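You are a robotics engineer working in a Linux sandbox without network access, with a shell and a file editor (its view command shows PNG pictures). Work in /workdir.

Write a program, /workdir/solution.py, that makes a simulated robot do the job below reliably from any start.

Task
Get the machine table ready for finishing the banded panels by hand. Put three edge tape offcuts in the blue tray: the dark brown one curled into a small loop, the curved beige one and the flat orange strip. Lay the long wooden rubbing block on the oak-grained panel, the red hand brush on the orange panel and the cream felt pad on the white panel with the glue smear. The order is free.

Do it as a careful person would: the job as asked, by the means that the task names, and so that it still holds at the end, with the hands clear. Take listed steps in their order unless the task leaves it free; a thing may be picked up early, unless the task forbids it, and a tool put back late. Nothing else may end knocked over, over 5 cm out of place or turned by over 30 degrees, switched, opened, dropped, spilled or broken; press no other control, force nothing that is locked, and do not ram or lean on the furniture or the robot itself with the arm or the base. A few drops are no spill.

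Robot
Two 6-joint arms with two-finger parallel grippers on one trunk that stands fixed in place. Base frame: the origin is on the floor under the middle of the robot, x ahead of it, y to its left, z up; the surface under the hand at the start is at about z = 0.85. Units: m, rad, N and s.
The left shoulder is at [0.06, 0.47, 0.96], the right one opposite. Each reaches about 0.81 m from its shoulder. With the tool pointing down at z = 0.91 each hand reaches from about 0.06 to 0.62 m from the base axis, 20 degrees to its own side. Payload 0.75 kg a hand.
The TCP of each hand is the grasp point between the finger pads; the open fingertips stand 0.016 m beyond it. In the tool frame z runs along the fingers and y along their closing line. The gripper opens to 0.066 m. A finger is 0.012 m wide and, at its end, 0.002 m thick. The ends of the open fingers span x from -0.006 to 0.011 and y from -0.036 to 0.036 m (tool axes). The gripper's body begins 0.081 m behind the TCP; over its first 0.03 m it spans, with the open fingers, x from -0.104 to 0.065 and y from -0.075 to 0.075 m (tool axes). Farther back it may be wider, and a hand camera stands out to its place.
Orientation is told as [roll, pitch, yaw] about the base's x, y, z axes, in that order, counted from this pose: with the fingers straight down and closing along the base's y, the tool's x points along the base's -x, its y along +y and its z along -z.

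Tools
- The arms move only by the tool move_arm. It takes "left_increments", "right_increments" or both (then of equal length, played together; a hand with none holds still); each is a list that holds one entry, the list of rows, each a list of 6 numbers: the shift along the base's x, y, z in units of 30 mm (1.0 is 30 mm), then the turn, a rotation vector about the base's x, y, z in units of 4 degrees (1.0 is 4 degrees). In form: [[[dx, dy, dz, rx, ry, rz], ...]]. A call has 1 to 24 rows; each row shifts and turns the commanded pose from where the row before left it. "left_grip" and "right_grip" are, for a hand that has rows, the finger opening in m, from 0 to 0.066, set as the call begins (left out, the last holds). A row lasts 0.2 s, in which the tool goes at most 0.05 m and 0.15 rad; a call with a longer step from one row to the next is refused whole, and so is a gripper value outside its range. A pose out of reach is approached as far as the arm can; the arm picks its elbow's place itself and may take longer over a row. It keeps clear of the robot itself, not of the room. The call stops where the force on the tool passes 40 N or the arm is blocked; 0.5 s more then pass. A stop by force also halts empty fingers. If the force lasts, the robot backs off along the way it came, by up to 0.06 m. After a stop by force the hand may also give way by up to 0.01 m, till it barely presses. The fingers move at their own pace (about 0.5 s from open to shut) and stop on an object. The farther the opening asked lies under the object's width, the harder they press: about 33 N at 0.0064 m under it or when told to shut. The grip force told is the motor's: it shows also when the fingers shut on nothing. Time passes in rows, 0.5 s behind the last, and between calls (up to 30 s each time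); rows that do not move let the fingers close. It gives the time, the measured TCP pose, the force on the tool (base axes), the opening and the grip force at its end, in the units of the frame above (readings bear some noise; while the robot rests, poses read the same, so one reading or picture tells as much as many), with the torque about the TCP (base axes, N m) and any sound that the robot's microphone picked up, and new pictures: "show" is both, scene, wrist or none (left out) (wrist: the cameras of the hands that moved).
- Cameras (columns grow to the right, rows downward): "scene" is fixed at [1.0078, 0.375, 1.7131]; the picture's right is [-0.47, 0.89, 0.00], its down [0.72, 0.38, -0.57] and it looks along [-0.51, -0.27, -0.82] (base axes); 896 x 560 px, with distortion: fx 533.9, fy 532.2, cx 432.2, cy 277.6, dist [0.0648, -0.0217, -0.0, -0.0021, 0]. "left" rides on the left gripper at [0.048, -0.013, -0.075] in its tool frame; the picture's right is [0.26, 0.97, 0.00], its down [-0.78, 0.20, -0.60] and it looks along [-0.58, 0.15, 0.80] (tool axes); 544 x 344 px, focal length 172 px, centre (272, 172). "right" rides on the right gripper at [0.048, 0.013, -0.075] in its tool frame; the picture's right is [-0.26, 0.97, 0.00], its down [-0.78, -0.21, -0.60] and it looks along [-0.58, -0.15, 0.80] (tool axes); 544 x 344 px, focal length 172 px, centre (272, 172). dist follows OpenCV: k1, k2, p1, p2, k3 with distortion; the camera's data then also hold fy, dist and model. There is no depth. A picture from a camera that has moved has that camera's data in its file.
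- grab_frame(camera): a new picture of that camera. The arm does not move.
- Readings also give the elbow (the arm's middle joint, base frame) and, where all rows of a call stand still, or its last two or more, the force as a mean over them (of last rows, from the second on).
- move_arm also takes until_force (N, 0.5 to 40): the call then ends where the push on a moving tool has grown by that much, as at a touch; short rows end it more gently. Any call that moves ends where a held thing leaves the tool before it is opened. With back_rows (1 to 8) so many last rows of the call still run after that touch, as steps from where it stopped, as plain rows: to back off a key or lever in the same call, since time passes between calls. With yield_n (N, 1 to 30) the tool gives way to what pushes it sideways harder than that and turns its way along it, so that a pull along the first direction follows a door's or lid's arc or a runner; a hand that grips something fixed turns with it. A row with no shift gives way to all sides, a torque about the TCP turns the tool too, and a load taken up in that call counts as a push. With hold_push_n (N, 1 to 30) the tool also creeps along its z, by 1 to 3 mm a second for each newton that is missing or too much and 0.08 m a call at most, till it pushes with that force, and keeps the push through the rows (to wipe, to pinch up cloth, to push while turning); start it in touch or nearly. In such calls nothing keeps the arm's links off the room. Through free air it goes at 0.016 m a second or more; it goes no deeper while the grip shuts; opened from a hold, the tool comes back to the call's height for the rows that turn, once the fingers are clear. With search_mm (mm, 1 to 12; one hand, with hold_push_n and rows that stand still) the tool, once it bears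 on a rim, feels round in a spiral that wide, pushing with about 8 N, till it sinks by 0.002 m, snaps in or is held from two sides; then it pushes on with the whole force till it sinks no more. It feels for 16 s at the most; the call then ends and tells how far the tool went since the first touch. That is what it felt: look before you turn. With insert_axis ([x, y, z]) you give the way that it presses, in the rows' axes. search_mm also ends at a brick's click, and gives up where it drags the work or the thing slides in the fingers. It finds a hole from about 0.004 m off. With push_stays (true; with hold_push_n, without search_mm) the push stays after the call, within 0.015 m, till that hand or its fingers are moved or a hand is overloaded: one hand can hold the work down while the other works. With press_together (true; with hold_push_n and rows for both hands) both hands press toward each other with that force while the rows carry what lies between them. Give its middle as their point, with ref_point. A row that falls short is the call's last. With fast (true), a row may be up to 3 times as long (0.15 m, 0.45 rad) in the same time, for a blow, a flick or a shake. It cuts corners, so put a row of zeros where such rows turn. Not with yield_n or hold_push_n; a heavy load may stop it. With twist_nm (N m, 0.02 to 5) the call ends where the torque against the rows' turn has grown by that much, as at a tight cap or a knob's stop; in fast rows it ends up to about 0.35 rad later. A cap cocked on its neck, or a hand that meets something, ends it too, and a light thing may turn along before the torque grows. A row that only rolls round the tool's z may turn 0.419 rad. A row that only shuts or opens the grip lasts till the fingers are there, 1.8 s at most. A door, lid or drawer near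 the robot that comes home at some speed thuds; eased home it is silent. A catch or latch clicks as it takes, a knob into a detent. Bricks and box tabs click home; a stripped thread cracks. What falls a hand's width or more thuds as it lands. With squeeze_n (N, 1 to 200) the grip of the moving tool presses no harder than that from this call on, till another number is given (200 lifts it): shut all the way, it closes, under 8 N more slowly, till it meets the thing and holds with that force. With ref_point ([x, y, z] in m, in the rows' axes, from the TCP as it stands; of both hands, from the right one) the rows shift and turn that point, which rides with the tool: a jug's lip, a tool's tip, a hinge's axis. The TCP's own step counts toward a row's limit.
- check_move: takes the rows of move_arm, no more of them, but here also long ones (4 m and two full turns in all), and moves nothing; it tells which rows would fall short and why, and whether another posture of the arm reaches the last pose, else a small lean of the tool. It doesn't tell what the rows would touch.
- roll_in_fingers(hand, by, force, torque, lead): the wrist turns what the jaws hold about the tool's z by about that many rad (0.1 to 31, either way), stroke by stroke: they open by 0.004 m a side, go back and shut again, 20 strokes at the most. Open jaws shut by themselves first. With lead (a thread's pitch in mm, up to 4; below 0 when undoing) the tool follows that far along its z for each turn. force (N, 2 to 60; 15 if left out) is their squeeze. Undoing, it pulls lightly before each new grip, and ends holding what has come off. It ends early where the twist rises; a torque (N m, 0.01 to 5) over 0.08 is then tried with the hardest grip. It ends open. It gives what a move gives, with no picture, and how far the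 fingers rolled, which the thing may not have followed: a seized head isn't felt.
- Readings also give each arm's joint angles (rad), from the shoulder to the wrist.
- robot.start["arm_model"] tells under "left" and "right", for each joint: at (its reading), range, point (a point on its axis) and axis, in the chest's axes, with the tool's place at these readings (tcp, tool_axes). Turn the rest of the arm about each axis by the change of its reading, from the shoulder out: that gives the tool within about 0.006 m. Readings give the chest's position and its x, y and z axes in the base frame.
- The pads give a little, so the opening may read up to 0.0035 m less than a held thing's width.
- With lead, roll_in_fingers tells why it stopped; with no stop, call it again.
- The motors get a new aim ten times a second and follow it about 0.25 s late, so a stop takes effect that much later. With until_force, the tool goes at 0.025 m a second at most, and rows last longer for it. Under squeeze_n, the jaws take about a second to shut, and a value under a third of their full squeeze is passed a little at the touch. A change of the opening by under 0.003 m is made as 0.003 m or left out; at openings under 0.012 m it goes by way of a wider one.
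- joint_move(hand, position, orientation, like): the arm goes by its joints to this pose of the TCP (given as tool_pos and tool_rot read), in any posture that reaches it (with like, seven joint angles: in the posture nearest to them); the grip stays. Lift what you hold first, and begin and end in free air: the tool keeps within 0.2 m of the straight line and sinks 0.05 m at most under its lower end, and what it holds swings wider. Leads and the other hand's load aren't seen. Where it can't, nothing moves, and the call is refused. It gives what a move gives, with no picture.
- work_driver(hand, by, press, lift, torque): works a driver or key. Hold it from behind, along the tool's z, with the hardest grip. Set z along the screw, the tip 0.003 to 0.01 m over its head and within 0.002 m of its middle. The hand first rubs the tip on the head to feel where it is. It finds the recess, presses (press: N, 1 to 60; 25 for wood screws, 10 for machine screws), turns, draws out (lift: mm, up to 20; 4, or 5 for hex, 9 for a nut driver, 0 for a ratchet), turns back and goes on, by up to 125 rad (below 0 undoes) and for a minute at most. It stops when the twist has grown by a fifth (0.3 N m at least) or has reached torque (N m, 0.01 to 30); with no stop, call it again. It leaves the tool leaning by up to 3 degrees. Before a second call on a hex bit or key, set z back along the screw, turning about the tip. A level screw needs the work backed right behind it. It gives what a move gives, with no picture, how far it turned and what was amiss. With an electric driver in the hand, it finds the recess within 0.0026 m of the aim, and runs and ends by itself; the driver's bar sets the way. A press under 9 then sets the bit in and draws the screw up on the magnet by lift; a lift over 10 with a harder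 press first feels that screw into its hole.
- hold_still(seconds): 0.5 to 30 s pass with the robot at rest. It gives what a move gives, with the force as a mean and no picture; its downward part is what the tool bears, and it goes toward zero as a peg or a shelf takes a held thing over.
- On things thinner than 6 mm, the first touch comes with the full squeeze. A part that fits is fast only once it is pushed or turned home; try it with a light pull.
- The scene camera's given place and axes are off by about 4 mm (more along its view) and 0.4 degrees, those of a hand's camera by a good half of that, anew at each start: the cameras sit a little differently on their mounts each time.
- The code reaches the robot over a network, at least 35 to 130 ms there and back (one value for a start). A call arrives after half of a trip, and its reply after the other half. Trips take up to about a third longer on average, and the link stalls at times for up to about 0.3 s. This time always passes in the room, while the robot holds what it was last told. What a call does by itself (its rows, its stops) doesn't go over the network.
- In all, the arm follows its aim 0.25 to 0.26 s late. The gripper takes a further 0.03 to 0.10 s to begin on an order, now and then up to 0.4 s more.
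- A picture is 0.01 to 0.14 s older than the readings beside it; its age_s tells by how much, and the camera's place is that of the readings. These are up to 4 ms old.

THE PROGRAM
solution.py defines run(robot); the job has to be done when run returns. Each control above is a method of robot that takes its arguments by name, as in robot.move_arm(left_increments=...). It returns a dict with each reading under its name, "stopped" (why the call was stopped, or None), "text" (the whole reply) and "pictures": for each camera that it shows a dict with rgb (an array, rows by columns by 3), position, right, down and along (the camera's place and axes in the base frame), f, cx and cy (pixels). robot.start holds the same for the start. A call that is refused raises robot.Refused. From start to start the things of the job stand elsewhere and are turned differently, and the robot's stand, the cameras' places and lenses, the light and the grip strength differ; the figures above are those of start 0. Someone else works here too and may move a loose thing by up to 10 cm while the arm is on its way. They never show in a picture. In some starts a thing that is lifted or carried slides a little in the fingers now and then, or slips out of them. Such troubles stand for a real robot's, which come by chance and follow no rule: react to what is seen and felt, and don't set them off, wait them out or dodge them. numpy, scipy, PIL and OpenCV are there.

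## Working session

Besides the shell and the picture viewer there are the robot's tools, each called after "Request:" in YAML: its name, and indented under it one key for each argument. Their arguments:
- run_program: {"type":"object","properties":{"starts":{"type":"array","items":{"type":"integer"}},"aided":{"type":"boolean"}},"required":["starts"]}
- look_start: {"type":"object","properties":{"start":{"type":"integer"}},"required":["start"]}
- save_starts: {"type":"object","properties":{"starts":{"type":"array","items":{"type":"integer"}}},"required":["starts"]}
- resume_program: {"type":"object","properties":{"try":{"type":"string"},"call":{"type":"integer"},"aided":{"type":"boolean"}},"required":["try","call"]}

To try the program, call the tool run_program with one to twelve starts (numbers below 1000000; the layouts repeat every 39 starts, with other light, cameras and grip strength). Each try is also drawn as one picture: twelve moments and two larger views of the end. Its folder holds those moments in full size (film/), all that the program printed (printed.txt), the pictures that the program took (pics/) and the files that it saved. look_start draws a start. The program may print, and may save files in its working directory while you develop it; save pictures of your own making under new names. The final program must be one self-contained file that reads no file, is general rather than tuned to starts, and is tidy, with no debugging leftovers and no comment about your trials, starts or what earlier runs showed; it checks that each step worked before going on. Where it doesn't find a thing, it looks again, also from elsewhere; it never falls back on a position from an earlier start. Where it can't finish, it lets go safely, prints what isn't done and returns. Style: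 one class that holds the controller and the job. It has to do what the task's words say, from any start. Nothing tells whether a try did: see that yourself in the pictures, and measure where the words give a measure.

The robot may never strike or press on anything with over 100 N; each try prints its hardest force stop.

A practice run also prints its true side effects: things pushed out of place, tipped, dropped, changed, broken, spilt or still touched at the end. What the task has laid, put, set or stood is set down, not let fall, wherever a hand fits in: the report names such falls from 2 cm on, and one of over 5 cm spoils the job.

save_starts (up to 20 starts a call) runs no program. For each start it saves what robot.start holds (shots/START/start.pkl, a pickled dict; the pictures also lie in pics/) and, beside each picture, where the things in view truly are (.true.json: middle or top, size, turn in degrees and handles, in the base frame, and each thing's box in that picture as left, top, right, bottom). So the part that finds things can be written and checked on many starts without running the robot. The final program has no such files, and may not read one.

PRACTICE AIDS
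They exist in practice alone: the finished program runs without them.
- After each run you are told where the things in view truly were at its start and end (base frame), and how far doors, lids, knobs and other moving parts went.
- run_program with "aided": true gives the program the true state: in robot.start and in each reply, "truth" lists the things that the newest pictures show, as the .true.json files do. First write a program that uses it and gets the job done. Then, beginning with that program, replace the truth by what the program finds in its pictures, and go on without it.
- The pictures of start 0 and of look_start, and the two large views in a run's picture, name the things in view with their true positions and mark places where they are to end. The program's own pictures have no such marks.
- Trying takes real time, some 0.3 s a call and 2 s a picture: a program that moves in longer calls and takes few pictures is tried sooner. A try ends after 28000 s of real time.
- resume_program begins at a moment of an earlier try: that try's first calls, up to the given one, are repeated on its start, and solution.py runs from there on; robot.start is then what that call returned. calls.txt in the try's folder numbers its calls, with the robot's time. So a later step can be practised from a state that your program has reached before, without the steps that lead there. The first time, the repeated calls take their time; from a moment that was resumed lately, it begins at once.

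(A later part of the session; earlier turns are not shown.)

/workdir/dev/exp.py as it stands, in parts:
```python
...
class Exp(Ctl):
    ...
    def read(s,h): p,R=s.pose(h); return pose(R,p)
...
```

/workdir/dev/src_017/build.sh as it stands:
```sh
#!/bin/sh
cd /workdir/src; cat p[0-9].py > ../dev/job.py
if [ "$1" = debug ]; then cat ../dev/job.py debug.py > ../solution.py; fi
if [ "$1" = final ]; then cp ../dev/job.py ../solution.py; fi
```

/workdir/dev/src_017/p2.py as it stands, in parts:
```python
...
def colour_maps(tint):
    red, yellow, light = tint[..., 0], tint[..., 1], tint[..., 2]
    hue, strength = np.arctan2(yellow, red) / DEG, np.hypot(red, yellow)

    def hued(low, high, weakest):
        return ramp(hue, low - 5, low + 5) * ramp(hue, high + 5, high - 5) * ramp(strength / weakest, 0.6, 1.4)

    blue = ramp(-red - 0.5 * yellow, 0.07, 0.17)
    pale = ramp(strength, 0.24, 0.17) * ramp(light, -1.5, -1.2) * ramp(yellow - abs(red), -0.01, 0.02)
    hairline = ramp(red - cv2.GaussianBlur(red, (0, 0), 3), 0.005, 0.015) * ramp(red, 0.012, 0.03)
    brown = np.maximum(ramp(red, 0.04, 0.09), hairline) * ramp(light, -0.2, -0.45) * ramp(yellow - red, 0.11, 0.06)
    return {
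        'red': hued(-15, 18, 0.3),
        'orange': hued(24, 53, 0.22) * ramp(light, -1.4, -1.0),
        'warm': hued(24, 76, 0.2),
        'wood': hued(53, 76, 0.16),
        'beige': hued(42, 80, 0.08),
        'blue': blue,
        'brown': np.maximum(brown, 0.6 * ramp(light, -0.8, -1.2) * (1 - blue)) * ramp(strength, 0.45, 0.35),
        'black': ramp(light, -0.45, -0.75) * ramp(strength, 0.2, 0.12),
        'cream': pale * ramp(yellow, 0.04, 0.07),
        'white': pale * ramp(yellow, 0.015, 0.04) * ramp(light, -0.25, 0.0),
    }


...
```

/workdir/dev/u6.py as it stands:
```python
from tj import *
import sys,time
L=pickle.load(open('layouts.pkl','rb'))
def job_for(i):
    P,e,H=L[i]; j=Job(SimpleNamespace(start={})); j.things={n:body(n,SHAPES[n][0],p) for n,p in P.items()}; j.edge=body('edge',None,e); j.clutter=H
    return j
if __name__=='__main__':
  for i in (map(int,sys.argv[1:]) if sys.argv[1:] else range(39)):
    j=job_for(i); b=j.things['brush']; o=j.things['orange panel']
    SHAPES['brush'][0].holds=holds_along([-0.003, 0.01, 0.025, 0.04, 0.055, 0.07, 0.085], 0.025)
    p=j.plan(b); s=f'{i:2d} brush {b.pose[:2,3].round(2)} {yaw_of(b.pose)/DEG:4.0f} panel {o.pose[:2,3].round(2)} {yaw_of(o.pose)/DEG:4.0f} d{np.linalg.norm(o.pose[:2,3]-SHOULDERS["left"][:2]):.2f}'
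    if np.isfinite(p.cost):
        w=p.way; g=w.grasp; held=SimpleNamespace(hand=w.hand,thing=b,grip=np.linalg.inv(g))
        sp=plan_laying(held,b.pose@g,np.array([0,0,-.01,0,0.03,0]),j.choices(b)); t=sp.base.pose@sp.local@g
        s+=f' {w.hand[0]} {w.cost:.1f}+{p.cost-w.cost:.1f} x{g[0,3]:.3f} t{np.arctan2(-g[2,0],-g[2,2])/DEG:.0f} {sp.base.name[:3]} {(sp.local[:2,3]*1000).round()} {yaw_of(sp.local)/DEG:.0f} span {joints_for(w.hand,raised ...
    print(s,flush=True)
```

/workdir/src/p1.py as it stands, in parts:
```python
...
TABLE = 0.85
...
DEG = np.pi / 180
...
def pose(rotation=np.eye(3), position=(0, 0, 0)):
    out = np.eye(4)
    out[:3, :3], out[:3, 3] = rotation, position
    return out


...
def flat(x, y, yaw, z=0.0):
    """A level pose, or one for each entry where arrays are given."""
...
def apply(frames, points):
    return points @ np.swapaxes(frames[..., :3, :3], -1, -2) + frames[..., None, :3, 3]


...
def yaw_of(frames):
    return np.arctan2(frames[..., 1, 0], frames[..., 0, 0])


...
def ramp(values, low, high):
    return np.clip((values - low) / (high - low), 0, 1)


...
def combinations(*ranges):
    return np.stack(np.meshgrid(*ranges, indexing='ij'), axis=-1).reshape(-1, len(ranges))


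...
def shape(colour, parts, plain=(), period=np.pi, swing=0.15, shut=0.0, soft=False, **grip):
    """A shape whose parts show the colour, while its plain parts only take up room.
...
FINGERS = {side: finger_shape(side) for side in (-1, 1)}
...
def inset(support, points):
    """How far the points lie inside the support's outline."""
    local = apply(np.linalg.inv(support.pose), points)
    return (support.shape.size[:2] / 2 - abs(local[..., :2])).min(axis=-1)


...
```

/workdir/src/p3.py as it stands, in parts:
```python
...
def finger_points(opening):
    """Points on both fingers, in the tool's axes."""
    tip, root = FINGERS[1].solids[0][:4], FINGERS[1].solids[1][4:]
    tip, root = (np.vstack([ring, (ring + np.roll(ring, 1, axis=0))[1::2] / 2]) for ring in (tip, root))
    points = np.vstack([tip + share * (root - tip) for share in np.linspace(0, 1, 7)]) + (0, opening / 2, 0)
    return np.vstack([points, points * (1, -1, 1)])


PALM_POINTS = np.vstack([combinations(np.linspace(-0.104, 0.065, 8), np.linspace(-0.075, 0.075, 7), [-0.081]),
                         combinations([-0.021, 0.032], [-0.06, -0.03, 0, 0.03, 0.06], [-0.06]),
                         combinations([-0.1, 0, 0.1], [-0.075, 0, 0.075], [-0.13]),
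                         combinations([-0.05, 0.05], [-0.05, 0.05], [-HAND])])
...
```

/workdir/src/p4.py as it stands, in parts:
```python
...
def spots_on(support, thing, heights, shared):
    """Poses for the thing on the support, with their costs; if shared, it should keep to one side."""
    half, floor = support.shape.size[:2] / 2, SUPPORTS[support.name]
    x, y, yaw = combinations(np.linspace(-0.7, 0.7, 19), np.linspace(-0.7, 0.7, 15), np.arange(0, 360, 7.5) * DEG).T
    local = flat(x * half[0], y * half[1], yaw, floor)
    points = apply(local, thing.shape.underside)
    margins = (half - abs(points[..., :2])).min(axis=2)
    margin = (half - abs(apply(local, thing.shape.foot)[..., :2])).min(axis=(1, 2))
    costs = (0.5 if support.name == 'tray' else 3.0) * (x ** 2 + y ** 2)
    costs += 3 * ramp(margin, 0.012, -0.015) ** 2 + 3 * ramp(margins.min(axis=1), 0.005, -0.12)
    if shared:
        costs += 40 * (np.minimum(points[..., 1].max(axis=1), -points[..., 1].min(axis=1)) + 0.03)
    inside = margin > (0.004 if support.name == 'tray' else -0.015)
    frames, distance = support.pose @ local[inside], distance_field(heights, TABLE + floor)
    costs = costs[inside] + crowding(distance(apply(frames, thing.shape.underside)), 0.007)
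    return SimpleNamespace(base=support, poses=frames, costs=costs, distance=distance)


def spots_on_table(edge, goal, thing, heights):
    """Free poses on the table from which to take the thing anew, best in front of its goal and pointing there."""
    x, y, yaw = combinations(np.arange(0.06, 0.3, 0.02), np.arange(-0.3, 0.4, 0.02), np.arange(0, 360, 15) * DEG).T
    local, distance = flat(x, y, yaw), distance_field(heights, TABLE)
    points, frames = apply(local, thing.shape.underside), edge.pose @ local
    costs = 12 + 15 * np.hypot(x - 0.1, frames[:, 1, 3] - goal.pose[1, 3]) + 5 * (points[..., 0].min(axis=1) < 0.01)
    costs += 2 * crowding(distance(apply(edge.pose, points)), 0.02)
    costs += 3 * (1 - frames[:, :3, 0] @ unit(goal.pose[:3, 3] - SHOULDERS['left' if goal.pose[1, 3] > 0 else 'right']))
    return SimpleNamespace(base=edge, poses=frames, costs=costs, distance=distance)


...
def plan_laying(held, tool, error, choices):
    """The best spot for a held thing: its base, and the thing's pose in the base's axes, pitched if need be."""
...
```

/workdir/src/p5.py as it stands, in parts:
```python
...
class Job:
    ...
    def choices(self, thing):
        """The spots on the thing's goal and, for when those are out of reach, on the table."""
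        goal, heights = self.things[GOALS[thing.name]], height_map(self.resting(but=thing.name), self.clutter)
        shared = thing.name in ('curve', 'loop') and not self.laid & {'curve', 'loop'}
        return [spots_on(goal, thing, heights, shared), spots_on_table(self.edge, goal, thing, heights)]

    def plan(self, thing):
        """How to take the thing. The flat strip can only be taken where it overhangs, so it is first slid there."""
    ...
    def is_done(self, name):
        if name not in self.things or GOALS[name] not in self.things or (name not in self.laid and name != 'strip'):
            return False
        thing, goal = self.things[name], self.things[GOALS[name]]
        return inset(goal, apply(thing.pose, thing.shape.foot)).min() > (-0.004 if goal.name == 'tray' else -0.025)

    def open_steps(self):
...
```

View /workdir/view/a.png

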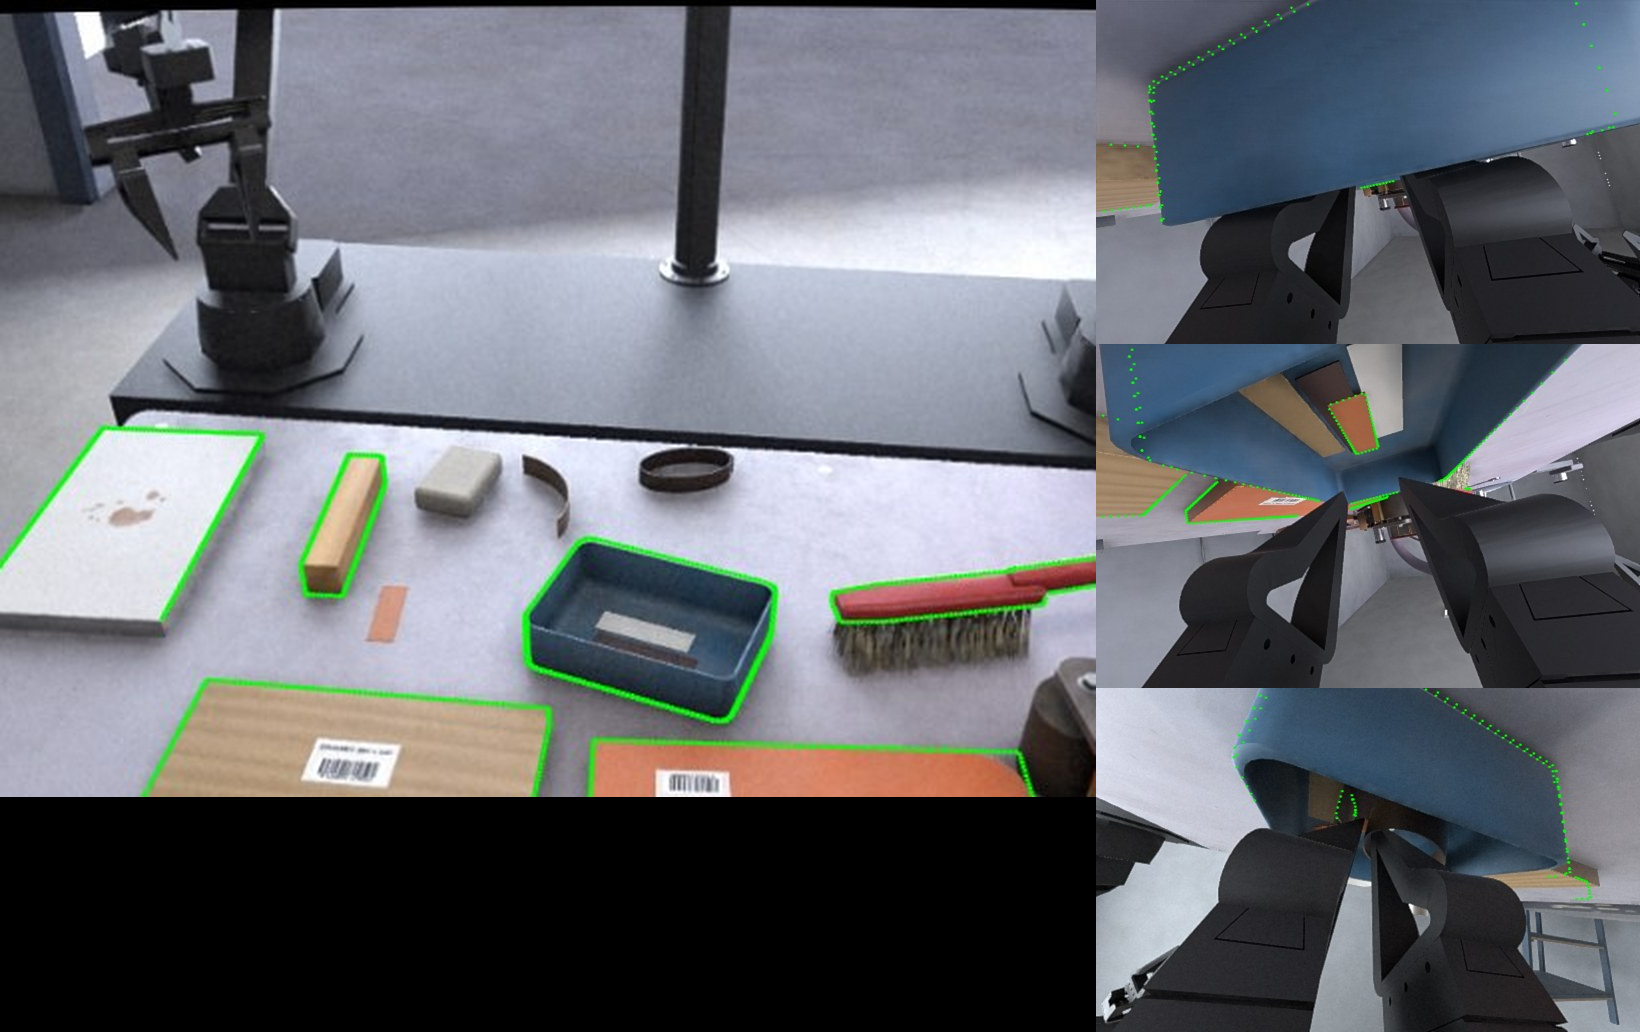

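```bash
cd /workdir/src; python - <<'E'
def sub(f,a,b):
    s=open(f).read(); assert s.count(a)==1,(f,a,s.count(a))
    open(f,'w').write(s.replace(a,b))
sub('p2.py',"""        'orange': hued(24, 53, 0.22) * ramp(light, -1.4, -1.0),
""","""        'orange': hued(24, 53, 0.22 - 0.11 * ramp(light, -0.35, -0.05)) * ramp(light, -1.4, -1.0),  # glare pales it
""")
sub('p3.py','''PALM_POINTS = np.vstack([combinations(np.linspace(-0.104, 0.065, 8), np.linspace(-0.075, 0.075, 7), [-0.081]),
                         combinations([-0.021, 0.032], [-0.06, -0.03, 0, 0.03, 0.06], [-0.06]),
''','''PALM_POINTS = np.vstack([combinations(np.linspace(-0.104, 0.065, 13), np.linspace(-0.075, 0.075, 11), [-0.081]),
                         combinations([0.04, 0.05, 0.06], np.linspace(-0.03, 0.03, 7), [-0.07]),  # the camera
''')
sub('p3.py','''    tip, root = FINGERS[1].solids[0][:4], FINGERS[1].solids[1][4:]
    tip, root = (np.vstack([ring, (ring + np.roll(ring, 1, axis=0))[1::2] / 2]) for ring in (tip, root))
    points = np.vstack([tip + share * (root - tip) for share in np.linspace(0, 1, 7)]) + (0, opening / 2, 0)
    return np.vstack([points, points * (1, -1, 1)])
''','''    tip, root = FINGERS[1].solids[0][:4], FINGERS[1].solids[1][4:]
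    tip, root = (np.vstack([ring, (ring + np.roll(ring, 1, axis=0))[1::2] / 2]) for ring in (tip, root))
    knuckle = combinations([-0.021, 0.032], [0, 0.01, 0.02, 0.03], [-0.048, -0.06, -0.072])
    points = np.vstack([*np.linspace(tip, root, 8), knuckle]) + (0, opening / 2, 0)
    return np.vstack([points, points * (1, -1, 1)])
''')
sub('p4.py','''    costs += 3 * ramp(margin, 0.012, -0.015) ** 2 + 3 * ramp(margins.min(axis=1), 0.005, -0.12)
''','''    costs += 8 * ramp(margin, 0.012, -0.04) ** 2 + 3 * ramp(margins.min(axis=1), 0.005, -0.12)
''')
sub('p4.py',"else -0.015)\n","else -0.04)\n")
sub('p4.py','''def spots_on_table(edge, goal, thing, heights):''','''def spots_on_table(edge, goal, thing, heights, cost):''')
sub('p4.py','''    costs = 12 + 15 *''','''    costs = cost + 15 *''')
sub('p5.py','''        return [spots_on(goal, thing, heights, shared), spots_on_table(self.edge, goal, thing, heights)]
''','''        return [spots_on(goal, thing, heights, shared),
                spots_on_table(self.edge, goal, thing, heights, 12 + 6 * self.tries[thing.name])]
''')
sub('p5.py','''        return inset(goal, apply(thing.pose, thing.shape.foot)).min() > (-0.004 if goal.name == 'tray' else -0.025)
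''','''        margins = inset(goal, apply(thing.pose, thing.shape.foot))
        return margins.min() > -0.004 if goal.name == 'tray' else inset(goal, thing.pose[None, :3, 3])[0] > 0.01
''')
E
./build.sh debug; cd ../dev; cat > u7.py <<'E'
from u6 import *
DENSE=lambda o: np.vstack([np.vstack([a+(b-a)*s for s in np.linspace(0,1,12)]) for P in [np.vstack(FINGERS[k].solids)+(0,k*o/2,0) for k in (-1,1)] for a in P[::2] for b in P[1::3]]+[combinations(np.linspace(-0.104, 0.065, 40), np.linspace(-0.075, 0.075, 37), [-0.081]),combinations(np.linspace(.04,.06,6), np.linspace(-0.03, 0.03, 15), [-0.07])])
def go(i,order):
    j=job_for(i); s=f'{i:2d} tray {j.things["tray"].pose[:2,3].round(2)} {yaw_of(j.things["tray"].pose)/DEG:4.0f}'
    for n in order:
        t=j.things[n]; p=j.plan(t)
        if hasattr(p,'stops'): s+=f' slide {p.cost:4.1f}'; t.pose=p.stops[1]; p=j.plan(t)
        if not np.isfinite(p.cost): s+=f' | {n} none'; continue
        w=p.way; g=w.grasp; held=SimpleNamespace(hand=w.hand,thing=t,grip=np.linalg.inv(g))
        ch=j.choices(t); sp=plan_laying(held,t.pose@g,np.zeros(6),ch); t.pose=sp.base.pose@sp.local; T=t.pose@g
        gap=ch[0].distance(apply(T,DENSE(t.shape.width+.012))).min(); gl=ch[0].distance(apply(t.pose,t.shape.underside)).min()
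        s+=f' | {n[:3]} {w.hand[0]} {w.cost:.1f}+{p.cost-w.cost:4.1f} t{np.arctan2(-g[2,0],-g[2,2])/DEG:3.0f}>{np.arccos(-T[2,2])/DEG:2.0f} {sp.base.name[:1]} gap {gap*1000:2.0f},{gl*1000:2.0f}'
        t.pose=flat(*t.pose[:2,3],yaw_of(t.pose),TABLE+.005); j.laid.add(n)
    print(s,flush=True)
order=sys.argv[1].split(',')
for i in (map(int,sys.argv[2:]) if sys.argv[2:] else range(39)): go(i,order)
E
export OMP_NUM_THREADS=1 OPENBLAS_NUM_THREADS=1; (python u7.py strip,curve,loop > /tmp/a.txt &  python u6.py 1 2 5 9 16 21 26 29 35 > /tmp/b.txt; wait); cat /tmp/a.txt /tmp/b.txt
```

```text
 0 tray [ 0.42 -0.04]   90 slide 52.1 | str r 0.1+ 0.3 t 10>10 t gap  4,22 | cur r 0.6+ 1.0 t-25>25 t gap  2, 7 | loo l 0.7+ 0.8 t 25>25 t gap  2, 7
 1 tray [ 0.46 -0.04]   90 slide 27.0 | str r 0.1+ 0.6 t 15>15 t gap  2,14 | cur r 0.4+ 1.1 t 25>25 t gap  4, 7 | loo l 0.9+ 2.3 t 30>30 t gap -2, 7
 2 tray [0.51 0.01]   90 slide 38.2 | str r 1.6+ 3.1 t 45>45 t gap -2,10 | cur l 0.8+ 2.7 t 35>35 t gap  8,10 | loo l 1.1+ 1.7 t 30>30 t gap -2, 7
 3 tray [0.42 0.07]   90 slide 42.3 | str l 2.8+ 1.3 t 25>21 t gap  4, 7 | cur l 0.0+ 1.2 t  5> 5 t gap  7, 7 | loo l 0.4+ 0.7 t 15>15 t gap  7, 7
 4 tray [0.47 0.01]   90 slide  2.3 | str r 0.3+ 2.6 t-25>29 t gap  7,10 | cur r 0.4+ 1.7 t 25>25 t gap  4,10 | loo l 0.6+ 1.1 t 25>25 t gap  7, 7
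 5 tray [ 0.51 -0.09]   90 slide 11.8 | str r 0.2+ 0.7 t 20>20 t gap  7,10 | cur r 1.2+ 1.3 t-20>20 t gap  4, 7 | loo l 2.2+ 4.0 t 50>50 t gap -2, 7
 6 tray [ 0.49 -0.04]   90 slide 37.4 | str r 0.2+ 1.7 t 20>20 t gap  4, 7 | cur r 0.5+ 1.3 t 25>25 t gap  4,14 | loo r 1.0+ 0.9 t 30>30 t gap  7, 7
 7 tray [0.41 0.1 ]  -90 slide  3.8 | str l 0.1+ 0.3 t 10>10 t gap  4, 7 | cur l 0.1+ 0.9 t -5> 5 t gap  7, 7 | loo l 0.4+ 0.5 t-10>10 t gap  8, 7
 8 tray [0.47 0.01]   90 slide 33.9 | str r 0.9+ 2.9 t 25>29 t gap  4,20 | cur l 0.5+ 1.7 t 25>25 t gap  4,13 | loo l 0.5+ 3.0 t 25>25 t gap  8, 2
 9 tray [ 0.48 -0.06]  -97 slide  2.7 | str r 0.3+ 1.2 t-25>25 t gap  4,11 | cur r 0.5+ 1.4 t-20>20 t gap  7,10 | loo r 4.1+ 1.0 t 35>35 t gap  4, 7
10 tray [ 0.48 -0.09] -170 slide 28.5 | str r 0.4+ 0.5 t  5> 5 t gap  7,24 | cur r 1.1+ 1.2 t 25>25 t gap  7, 7 | loo r 1.3+ 0.6 t 30>30 t gap  3, 7
11 tray [0.47 0.03]   93 slide  5.4 | str l 0.3+ 1.5 t 25>25 t gap -2, 7 | cur l 0.5+ 1.8 t 30>30 t gap 13, 7 | loo l 0.7+ 0.4 t 20>20 t gap  2, 7
12 tray [0.45 0.01]   90 slide 65.6 | str r 0.2+ 2.9 t-20>24 t gap  4, 7 | cur l 0.6+ 1.6 t 25>25 t gap  4, 7 | loo l 0.6+ 1.4 t 25>25 t gap -2, 4
13 tray [0.5  0.19]  104 slide 58.9 | str l 0.4+ 0.4 t 15>15 t gap  4,13 | cur l 0.2+ 0.9 t 15>15 t gap  5, 7 | loo l 0.1+ 0.5 t 10>10 t gap  7, 7
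14 tray [0.48 0.22]   81 slide 47.4 | str l 0.0+ 0.4 t -5> 5 t gap  7,16 | cur l 0.1+ 0.9 t -5> 5 t gap  4, 7 | loo l 0.0+ 0.6 t -0> 0 t gap  9, 7
15 tray [ 0.47 -0.04]   90 slide 38.6 | str r 1.1+ 1.1 t-25>25 t gap  4,10 | cur r 0.8+ 1.4 t-20>20 t gap  7,10 | loo l 0.8+ 2.1 t 30>30 t gap -2, 7
16 tray [0.53 0.  ] -106 slide 27.6 | str r 0.8+ 3.2 t 35>35 t gap -2, 7 | cur r 0.8+ 3.6 t 35>35 t gap  8,10 | loo l 1.3+ 3.6 t 30>30 t gap -2, 5
17 tray [ 0.51 -0.06]  -83 slide 30.1 | str r 0.2+ 1.6 t 20>20 t gap  4, 7 | cur r 1.2+ 1.6 t-20>20 t gap  4, 7 | loo l 2.1+ 4.6 t 40>40 t gap  4, 7
18 tray [0.39 0.01]   90 slide 44.0 | str l 0.1+ 0.3 t 15>15 t gap  4,14 | cur l 0.7+ 1.1 t  5> 5 t gap  4,20 | loo l 0.6+ 1.1 t 15>15 t gap  2, 7
19 tray [0.39 0.01]   90 slide 26.1 | str r 0.1+ 0.7 t 15>15 t gap  4,16 | cur l 0.5+ 0.8 t 15>15 t gap  4, 7 | loo l 0.4+ 0.7 t 15>15 t gap  4, 7
20 tray [ 0.46 -0.03]   -2 slide  5.7 | str r 0.3+ 0.9 t-25>25 t gap  4, 7 | cur r 0.5+ 1.2 t 25>25 t gap  3, 7 | loo r 1.0+ 0.4 t 30>30 t gap  4, 7
21 tray [ 0.47 -0.04]   90 slide 49.1 | str r 0.3+ 1.3 t-25>25 t gap  4,14 | cur r 0.4+ 1.1 t 25>25 t gap  4,10 | loo l 0.8+ 2.3 t 30>30 t gap -2, 4
22 tray [0.47 0.01]   90 slide 42.8 | str l 0.2+ 2.9 t 20>16 t gap  2,14 | cur l 0.6+ 2.0 t-25>25 t gap  2, 7 | loo l 1.1+ 0.6 t 30>30 t gap -2, 7
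23 tray [ 0.49 -0.09]   90 slide  0.6 | str r 0.1+ 0.4 t 15>15 t gap  7,16 | cur r 2.6+ 1.1 t 25>25 t gap  2,14 | loo r 0.5+ 0.4 t 30>30 t gap  4, 7
24 tray [ 0.42 -0.03]   90 slide 19.9 | str r 0.1+ 0.4 t 15>15 t gap  7,14 | cur r 0.4+ 1.3 t-20>20 t gap  7,14 | loo l 0.6+ 0.9 t 25>25 t gap  4, 7
25 tray [ 0.46 -0.1 ]  173 slide 35.0 | str r 0.0+ 0.3 t  5> 5 t gap  8,26 | cur r 0.5+ 1.1 t 25>25 t gap  7,13 | loo r 3.9+ 0.9 t 30>30 t gap  4, 5
26 tray [0.39 0.1 ]  -89 slide 11.3 | str r 1.8+ 3.2 t 35>35 t gap -2, 8 | cur l 0.3+ 0.8 t  5> 5 t gap  7, 7 | loo l 0.3+ 0.4 t-10>10 t gap  9, 7
27 tray [ 0.48 -0.09]   90 slide  2.5 | str r 0.1+ 0.4 t 15>15 t gap  4,14 | cur r 0.2+ 1.4 t-15>15 t gap  4, 7 | loo l 1.7+ 4.5 t 45>45 t gap -2, 4
28 tray [ 0.42 -0.04]   90 slide 34.7 | str r 0.1+ 0.4 t 10>10 t gap  4,22 | cur r 0.1+ 1.1 t 15>15 t gap  7, 7 | loo l 0.7+ 1.3 t 20>20 t gap  2, 7
29 tray [ 0.52 -0.04]   90 slide 42.2 | str r 0.4+ 3.0 t 25>25 t gap -2,10 | cur r 0.7+ 1.8 t 30>30 t gap -2,14 | loo l 1.7+ 7.7 t 45>45 t gap -2, 4
30 tray [ 0.42 -0.03]   90 slide  6.8 | str r 0.1+ 0.4 t 10>10 t gap  4,20 | cur r 0.2+ 1.1 t-10>10 t gap  7, 7 | loo l 0.4+ 1.1 t 25>25 t gap  7, 7
31 tray [ 0.51 -0.09]   90 slide 11.2 | str r 0.2+ 0.6 t 15>15 t gap  2,14 | cur r 0.3+ 1.4 t 25>25 t gap  4, 7 | loo r 2.1+ 0.7 t 35>35 t gap  4, 7
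32 tray [ 0.47 -0.05]  105 slide 21.7 | str r 0.1+ 0.8 t 15>15 t gap  4,15 | cur r 0.3+ 1.4 t-20>20 t gap  2,10 | loo r 1.3+ 1.1 t 35>35 t gap  8, 4
33 tray [0.45 0.01]   90 slide 51.7 | str r 0.9+ 2.2 t 25>25 t gap  2,14 | cur l 0.7+ 1.6 t 30>30 t gap  2, 7 | loo l 0.6+ 0.9 t 25>25 t gap  4, 7
34 tray [0.44 0.01]   90 slide 50.7 | str r 0.2+ 2.5 t-20>24 t gap  4,10 | cur l 0.5+ 1.0 t 20>20 t gap  4,14 | loo l 0.9+ 1.0 t 25>25 t gap  2, 4
35 tray [0.46 0.04]  -95 slide  1.3 | str l 0.1+ 0.8 t 15>15 t gap  4,14 | cur l 0.4+ 1.1 t-20>20 t gap  7, 7 | loo l 1.0+ 0.6 t 25>25 t gap  8, 7
36 tray [0.48 0.16]    2 slide  3.1 | str l 0.0+ 0.3 t -0> 0 t gap  4,32 | cur l 0.0+ 0.7 t -0> 0 t gap  7, 7 | loo l 0.1+ 0.8 t -0> 0 t gap  7, 7
37 tray [ 0.51 -0.03]  -90 slide  5.3 | str l 1.2+ 5.6 t 40>40 t gap -2,26 | cur r 1.0+ 2.4 t 35>35 t gap  8, 7 | loo l 1.1+ 2.7 t 30>30 t gap -2, 7
38 tray [0.5  0.01]   90 slide 36.3 | str r 0.9+ 2.9 t 35>35 t gap -2, 7 | cur l 0.7+ 1.9 t-25>25 t gap  2,13 | loo l 1.1+ 1.8 t 30>30 t gap -2, 4
 1 brush [0.39 0.37]  -26 panel [0.72 0.17]   35 d0.72 l 2.1+5.2 x-0.005 t35 ora [-82.  34.] -45 span 0.568
 2 brush [0.44 0.36] -105 panel [0.78 0.23]   65 d0.76 l 2.5+8.2 x0.089 t50 ora [-35. -42.] 90 span 0.578
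 5 brush [0.41 0.23]    3 panel [0.73 0.15] -174 d0.75 l 1.0+6.0 x-0.004 t30 ora [105. -34.] 135 span 0.566
 9 brush [0.51 0.23]  109 panel [0.75 0.13]   66 d0.77 l 0.4+13.4 x0.029 t-5 edg [140. 180.] -30 span 0.502
16 brush [0.49 0.28]  -75 panel [0.73 0.13]  -86 d0.75 l 2.7+8.6 x-0.004 t30 ora [-82. -60.] 60 span 0.581
21 brush [0.5 0.3]  -75 panel [0.76 0.19]    6 d0.76 l 2.3+5.6 x-0.005 t35 ora [-93.  25.] -38 span 0.573
26 brush [0.51 0.29]   93 panel [0.74 0.21]  149 d0.72 l 3.8+3.5 x0.085 t25 ora [12.  9.] 15 span 0.574
29 brush [0.5  0.39]  -88 panel [0.77 0.2 ] -132 d0.76 l 4.5+5.2 x0.089 t50 ora [23. 17.] -45 span 0.574
35 brush [0.36 0.28]  -11 panel [0.75 0.23]   93 d0.73 l 2.1+6.7 x-0.005 t35 ora [35. 51.] -120 span 0.576
```

```bash
cd /workdir/dev; python - <<'E'
s=open('u7.py').read()
s=s.replace("for P in [np.vstack(FINGERS[k].solids)+(0,k*o/2,0) for k in (-1,1)] for a in P[::2] for b in P[1::3]]","for P in [S+(0,k*o/2,0) for k in (-1,1) for S in FINGERS[k].solids] for a in P for b in P]")
s=s.replace("    for n in order:\n","    for n in ('brush','block','pad'): del j.things[n]\n    for n in order:\n")
open('u7.py','w').write(s)
E
export OMP_NUM_THREADS=1 OPENBLAS_NUM_THREADS=1; (python u7.py strip,curve,loop $(seq 0 19) > /tmp/a.txt &  python u7.py strip,curve,loop $(seq 20 38) > /tmp/b.txt; wait); cat /tmp/a.txt /tmp/b.txt | cut -c1-2,26-
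```

```text
 00 slide  1.1 | str r 0.1+ 0.4 t 10>10 t gap 10,22 | cur r 0.6+ 1.0 t-25>25 t gap  7, 7 | loo l 0.7+ 0.8 t 25>25 t gap  8, 7
 10 slide  1.7 | str r 0.1+ 0.7 t 15>15 t gap  8,14 | cur r 0.4+ 1.1 t 25>25 t gap  7, 7 | loo l 0.9+ 2.3 t 30>30 t gap  2, 7
 2slide  1.1 | str r 1.5+ 3.0 t 45>45 t gap -2,10 | cur l 0.8+ 2.7 t 35>35 t gap  8,10 | loo l 1.1+ 1.7 t 30>30 t gap  2, 7
 3slide  2.2 | str r 1.2+ 2.5 t 35>39 t gap  3, 7 | cur l 0.0+ 1.2 t  5> 5 t gap 10, 7 | loo l 0.3+ 0.6 t -0>nan t gap 13, 7
 4slide  2.0 | str r 0.3+ 2.7 t-25>29 t gap  7,10 | cur r 0.4+ 1.7 t 25>25 t gap  7,10 | loo l 0.6+ 1.1 t 25>25 t gap  7, 7
 50 slide  4.6 | str r 0.2+ 0.7 t 20>20 t gap  8,10 | cur r 1.2+ 1.3 t-20>20 t gap 10, 7 | loo l 2.2+ 4.0 t 50>50 t gap -2, 7
 60 slide  6.8 | str r 0.2+ 1.6 t 20>20 t gap  4, 7 | cur r 0.5+ 1.3 t 25>25 t gap  8,14 | loo r 1.0+ 0.9 t 30>30 t gap 10, 7
 7slide  1.3 | str l 2.8+ 1.3 t 25>21 t gap  8, 7 | cur l 0.1+ 0.9 t -5> 5 t gap 10, 7 | loo l 0.4+ 0.5 t-10>10 t gap  8, 7
 8slide  4.0 | str r 0.3+ 3.1 t-25>29 t gap  4,10 | cur l 0.5+ 1.7 t 25>25 t gap  8,13 | loo l 0.6+ 2.6 t 30>30 t gap  4, 2
 97 slide  1.6 | str r 0.3+ 1.0 t-25>25 t gap  8,11 | cur r 0.5+ 1.4 t-20>20 t gap 12,10 | loo r 4.1+ 1.0 t 35>35 t gap  7, 7
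100 slide  1.7 | str r 0.1+ 0.4 t 10>10 t gap 10,30 | cur r 1.1+ 1.2 t 25>25 t gap  8, 7 | loo r 1.3+ 0.6 t 30>30 t gap  4, 7
11slide  1.1 | str r 0.8+ 3.0 t 35>35 t gap -2, 7 | cur l 0.5+ 1.8 t 30>30 t gap 10, 7 | loo l 0.7+ 0.4 t 20>20 t gap 10, 7
12slide  2.2 | str r 0.3+ 2.1 t-25>29 t gap  7,10 | cur l 0.6+ 1.6 t 25>25 t gap  8, 7 | loo l 0.6+ 1.4 t 25>25 t gap  7, 4
13slide  5.1 | str l 0.0+ 0.4 t  5> 5 t gap 11,13 | cur l 0.2+ 0.9 t 15>15 t gap  7, 7 | loo l 0.1+ 0.5 t 10>10 t gap  7, 7
14slide  4.7 | str l 0.0+ 0.3 t -5> 5 t gap 10,16 | cur l 0.1+ 0.9 t -5> 5 t gap  7, 7 | loo l 0.0+ 0.6 t -0> 0 t gap  9, 7
150 slide  1.3 | str r 0.4+ 1.1 t-25>25 t gap  4,10 | cur r 0.8+ 1.4 t-20>20 t gap 10,10 | loo l 0.8+ 2.1 t 30>30 t gap  2, 7
16slide  1.0 | str r 0.9+ 3.2 t 35>35 t gap -2, 7 | cur r 0.8+ 3.6 t 35>35 t gap  8,10 | loo l 1.3+ 3.6 t 30>30 t gap  2, 5
173 slide  7.5 | str r 0.2+ 1.6 t 20>20 t gap  4, 7 | cur r 1.2+ 1.6 t-20>20 t gap  8, 7 | loo l 1.1+ 3.6 t 30>30 t gap  2, 8
18slide  0.7 | str r 0.1+ 0.8 t 15>15 t gap  8,14 | cur l 0.7+ 1.1 t  5> 5 t gap  7,20 | loo l 0.6+ 1.0 t-10>10 t gap  5, 7
19slide  0.9 | str r 0.1+ 0.7 t 15>15 t gap  8,16 | cur l 0.5+ 0.8 t 15>15 t gap  7, 7 | loo l 0.6+ 0.4 t-15>15 t gap  8,10
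202 slide  0.7 | str r 0.3+ 0.9 t-25>25 t gap  8, 7 | cur r 0.5+ 1.2 t 25>25 t gap  7, 7 | loo r 1.0+ 0.4 t 30>30 t gap  4, 7
210 slide  2.6 | str r 0.4+ 0.7 t 25>25 t gap  4,10 | cur r 0.4+ 1.1 t 25>25 t gap  7,10 | loo l 0.8+ 2.3 t 30>30 t gap  2, 4
22slide  3.2 | str r 0.3+ 3.0 t-25>29 t gap  4,10 | cur l 0.6+ 2.0 t-25>25 t gap  7, 7 | loo l 1.1+ 0.6 t 30>30 t gap  2, 7
230 slide  0.6 | str r 0.1+ 0.4 t 15>15 t gap 10,16 | cur r 2.6+ 1.1 t 25>25 t gap  4,14 | loo r 0.5+ 0.4 t 30>30 t gap  4, 7
240 slide  8.2 | str r 0.1+ 0.4 t 15>15 t gap 10,14 | cur r 0.4+ 1.3 t-20>20 t gap 13,14 | loo l 0.6+ 0.7 t 25>25 t gap  8, 7
253 slide  1.1 | str r 0.0+ 0.3 t  5> 5 t gap 14,32 | cur r 0.5+ 1.1 t 25>25 t gap 10,13 | loo r 3.9+ 0.9 t 30>30 t gap  4, 5
26slide  1.9 | str r 0.8+ 3.0 t 35>35 t gap -2, 8 | cur l 0.3+ 0.8 t  5> 5 t gap 10, 7 | loo l 0.3+ 0.4 t-10>10 t gap  9, 7
270 slide  2.3 | str r 0.1+ 0.4 t 15>15 t gap 10,14 | cur r 0.2+ 1.4 t-15>15 t gap  7, 7 | loo l 2.0+ 3.6 t 45>45 t gap -2, 7
280 slide  1.0 | str r 0.1+ 0.4 t 10>10 t gap 10,22 | cur r 0.1+ 1.1 t 15>15 t gap  7, 7 | loo l 0.6+ 1.1 t 30>30 t gap  2, 7
290 slide  1.4 | str r 0.4+ 3.0 t 25>25 t gap  2,10 | cur r 0.7+ 1.8 t 30>30 t gap  2,14 | loo l 1.6+ 6.8 t 35>35 t gap -2, 4
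300 slide  0.3 | str r 0.1+ 0.4 t 10>10 t gap 10,20 | cur r 0.2+ 1.1 t-10>10 t gap 10, 7 | loo l 0.4+ 1.1 t 25>25 t gap  5, 7
310 slide  1.4 | str r 0.1+ 0.6 t 15>15 t gap  8,14 | cur r 0.3+ 1.4 t 25>25 t gap  7, 7 | loo r 2.1+ 0.7 t 35>35 t gap  8, 7
325 slide  1.4 | str r 0.1+ 0.8 t 15>15 t gap  8,15 | cur r 0.3+ 1.4 t-20>20 t gap  8,10 | loo r 1.3+ 1.1 t 35>35 t gap  8, 4
33slide  9.7 | str r 0.3+ 2.2 t-25>29 t gap  7,10 | cur l 0.7+ 1.6 t 30>30 t gap  2, 7 | loo l 0.7+ 0.5 t 30>30 t gap  2, 7
34slide  0.5 | str r 1.2+ 1.1 t 35>35 t gap  7,14 | cur l 0.5+ 1.0 t 20>20 t gap 10,14 | loo l 0.9+ 1.0 t 25>25 t gap  8, 4
35slide  0.9 | str r 0.8+ 2.8 t 35>35 t gap -2,10 | cur l 0.4+ 1.1 t-20>20 t gap 13, 7 | loo l 1.0+ 0.6 t 25>25 t gap  9, 7
36slide  2.5 | str l 0.0+ 0.3 t  5> 5 t gap 10,26 | cur l 0.0+ 0.7 t -0> 0 t gap 10, 7 | loo l 0.1+ 0.8 t -0> 0 t gap 10, 7
370 slide  2.0 | str r 0.3+ 3.3 t-25>29 t gap  4,10 | cur r 1.0+ 2.4 t 35>35 t gap  8, 7 | loo l 1.1+ 2.7 t 30>30 t gap  2, 7
38slide  6.5 | str r 0.9+ 2.9 t 35>35 t gap -2, 7 | cur l 0.7+ 1.9 t-25>25 t gap  7,13 | loo l 1.1+ 1.8 t 30>30 t gap  2, 4/workdir/dev/u7.py:13: RuntimeWarning: invalid value encountered in arccos
  s+=f' | {n[:3]} {w.hand[0]} {w.cost:.1f}+{p.cost-w.cost:4.1f} t{np.arctan2(-g[2,0],-g[2,2])/DEG:3.0f}>{np.arccos(-T[2,2])/DEG:2.0f} {sp.base.name[:1]} gap {gap*1000:2.0f},{gl*1000:2.0f}'
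```

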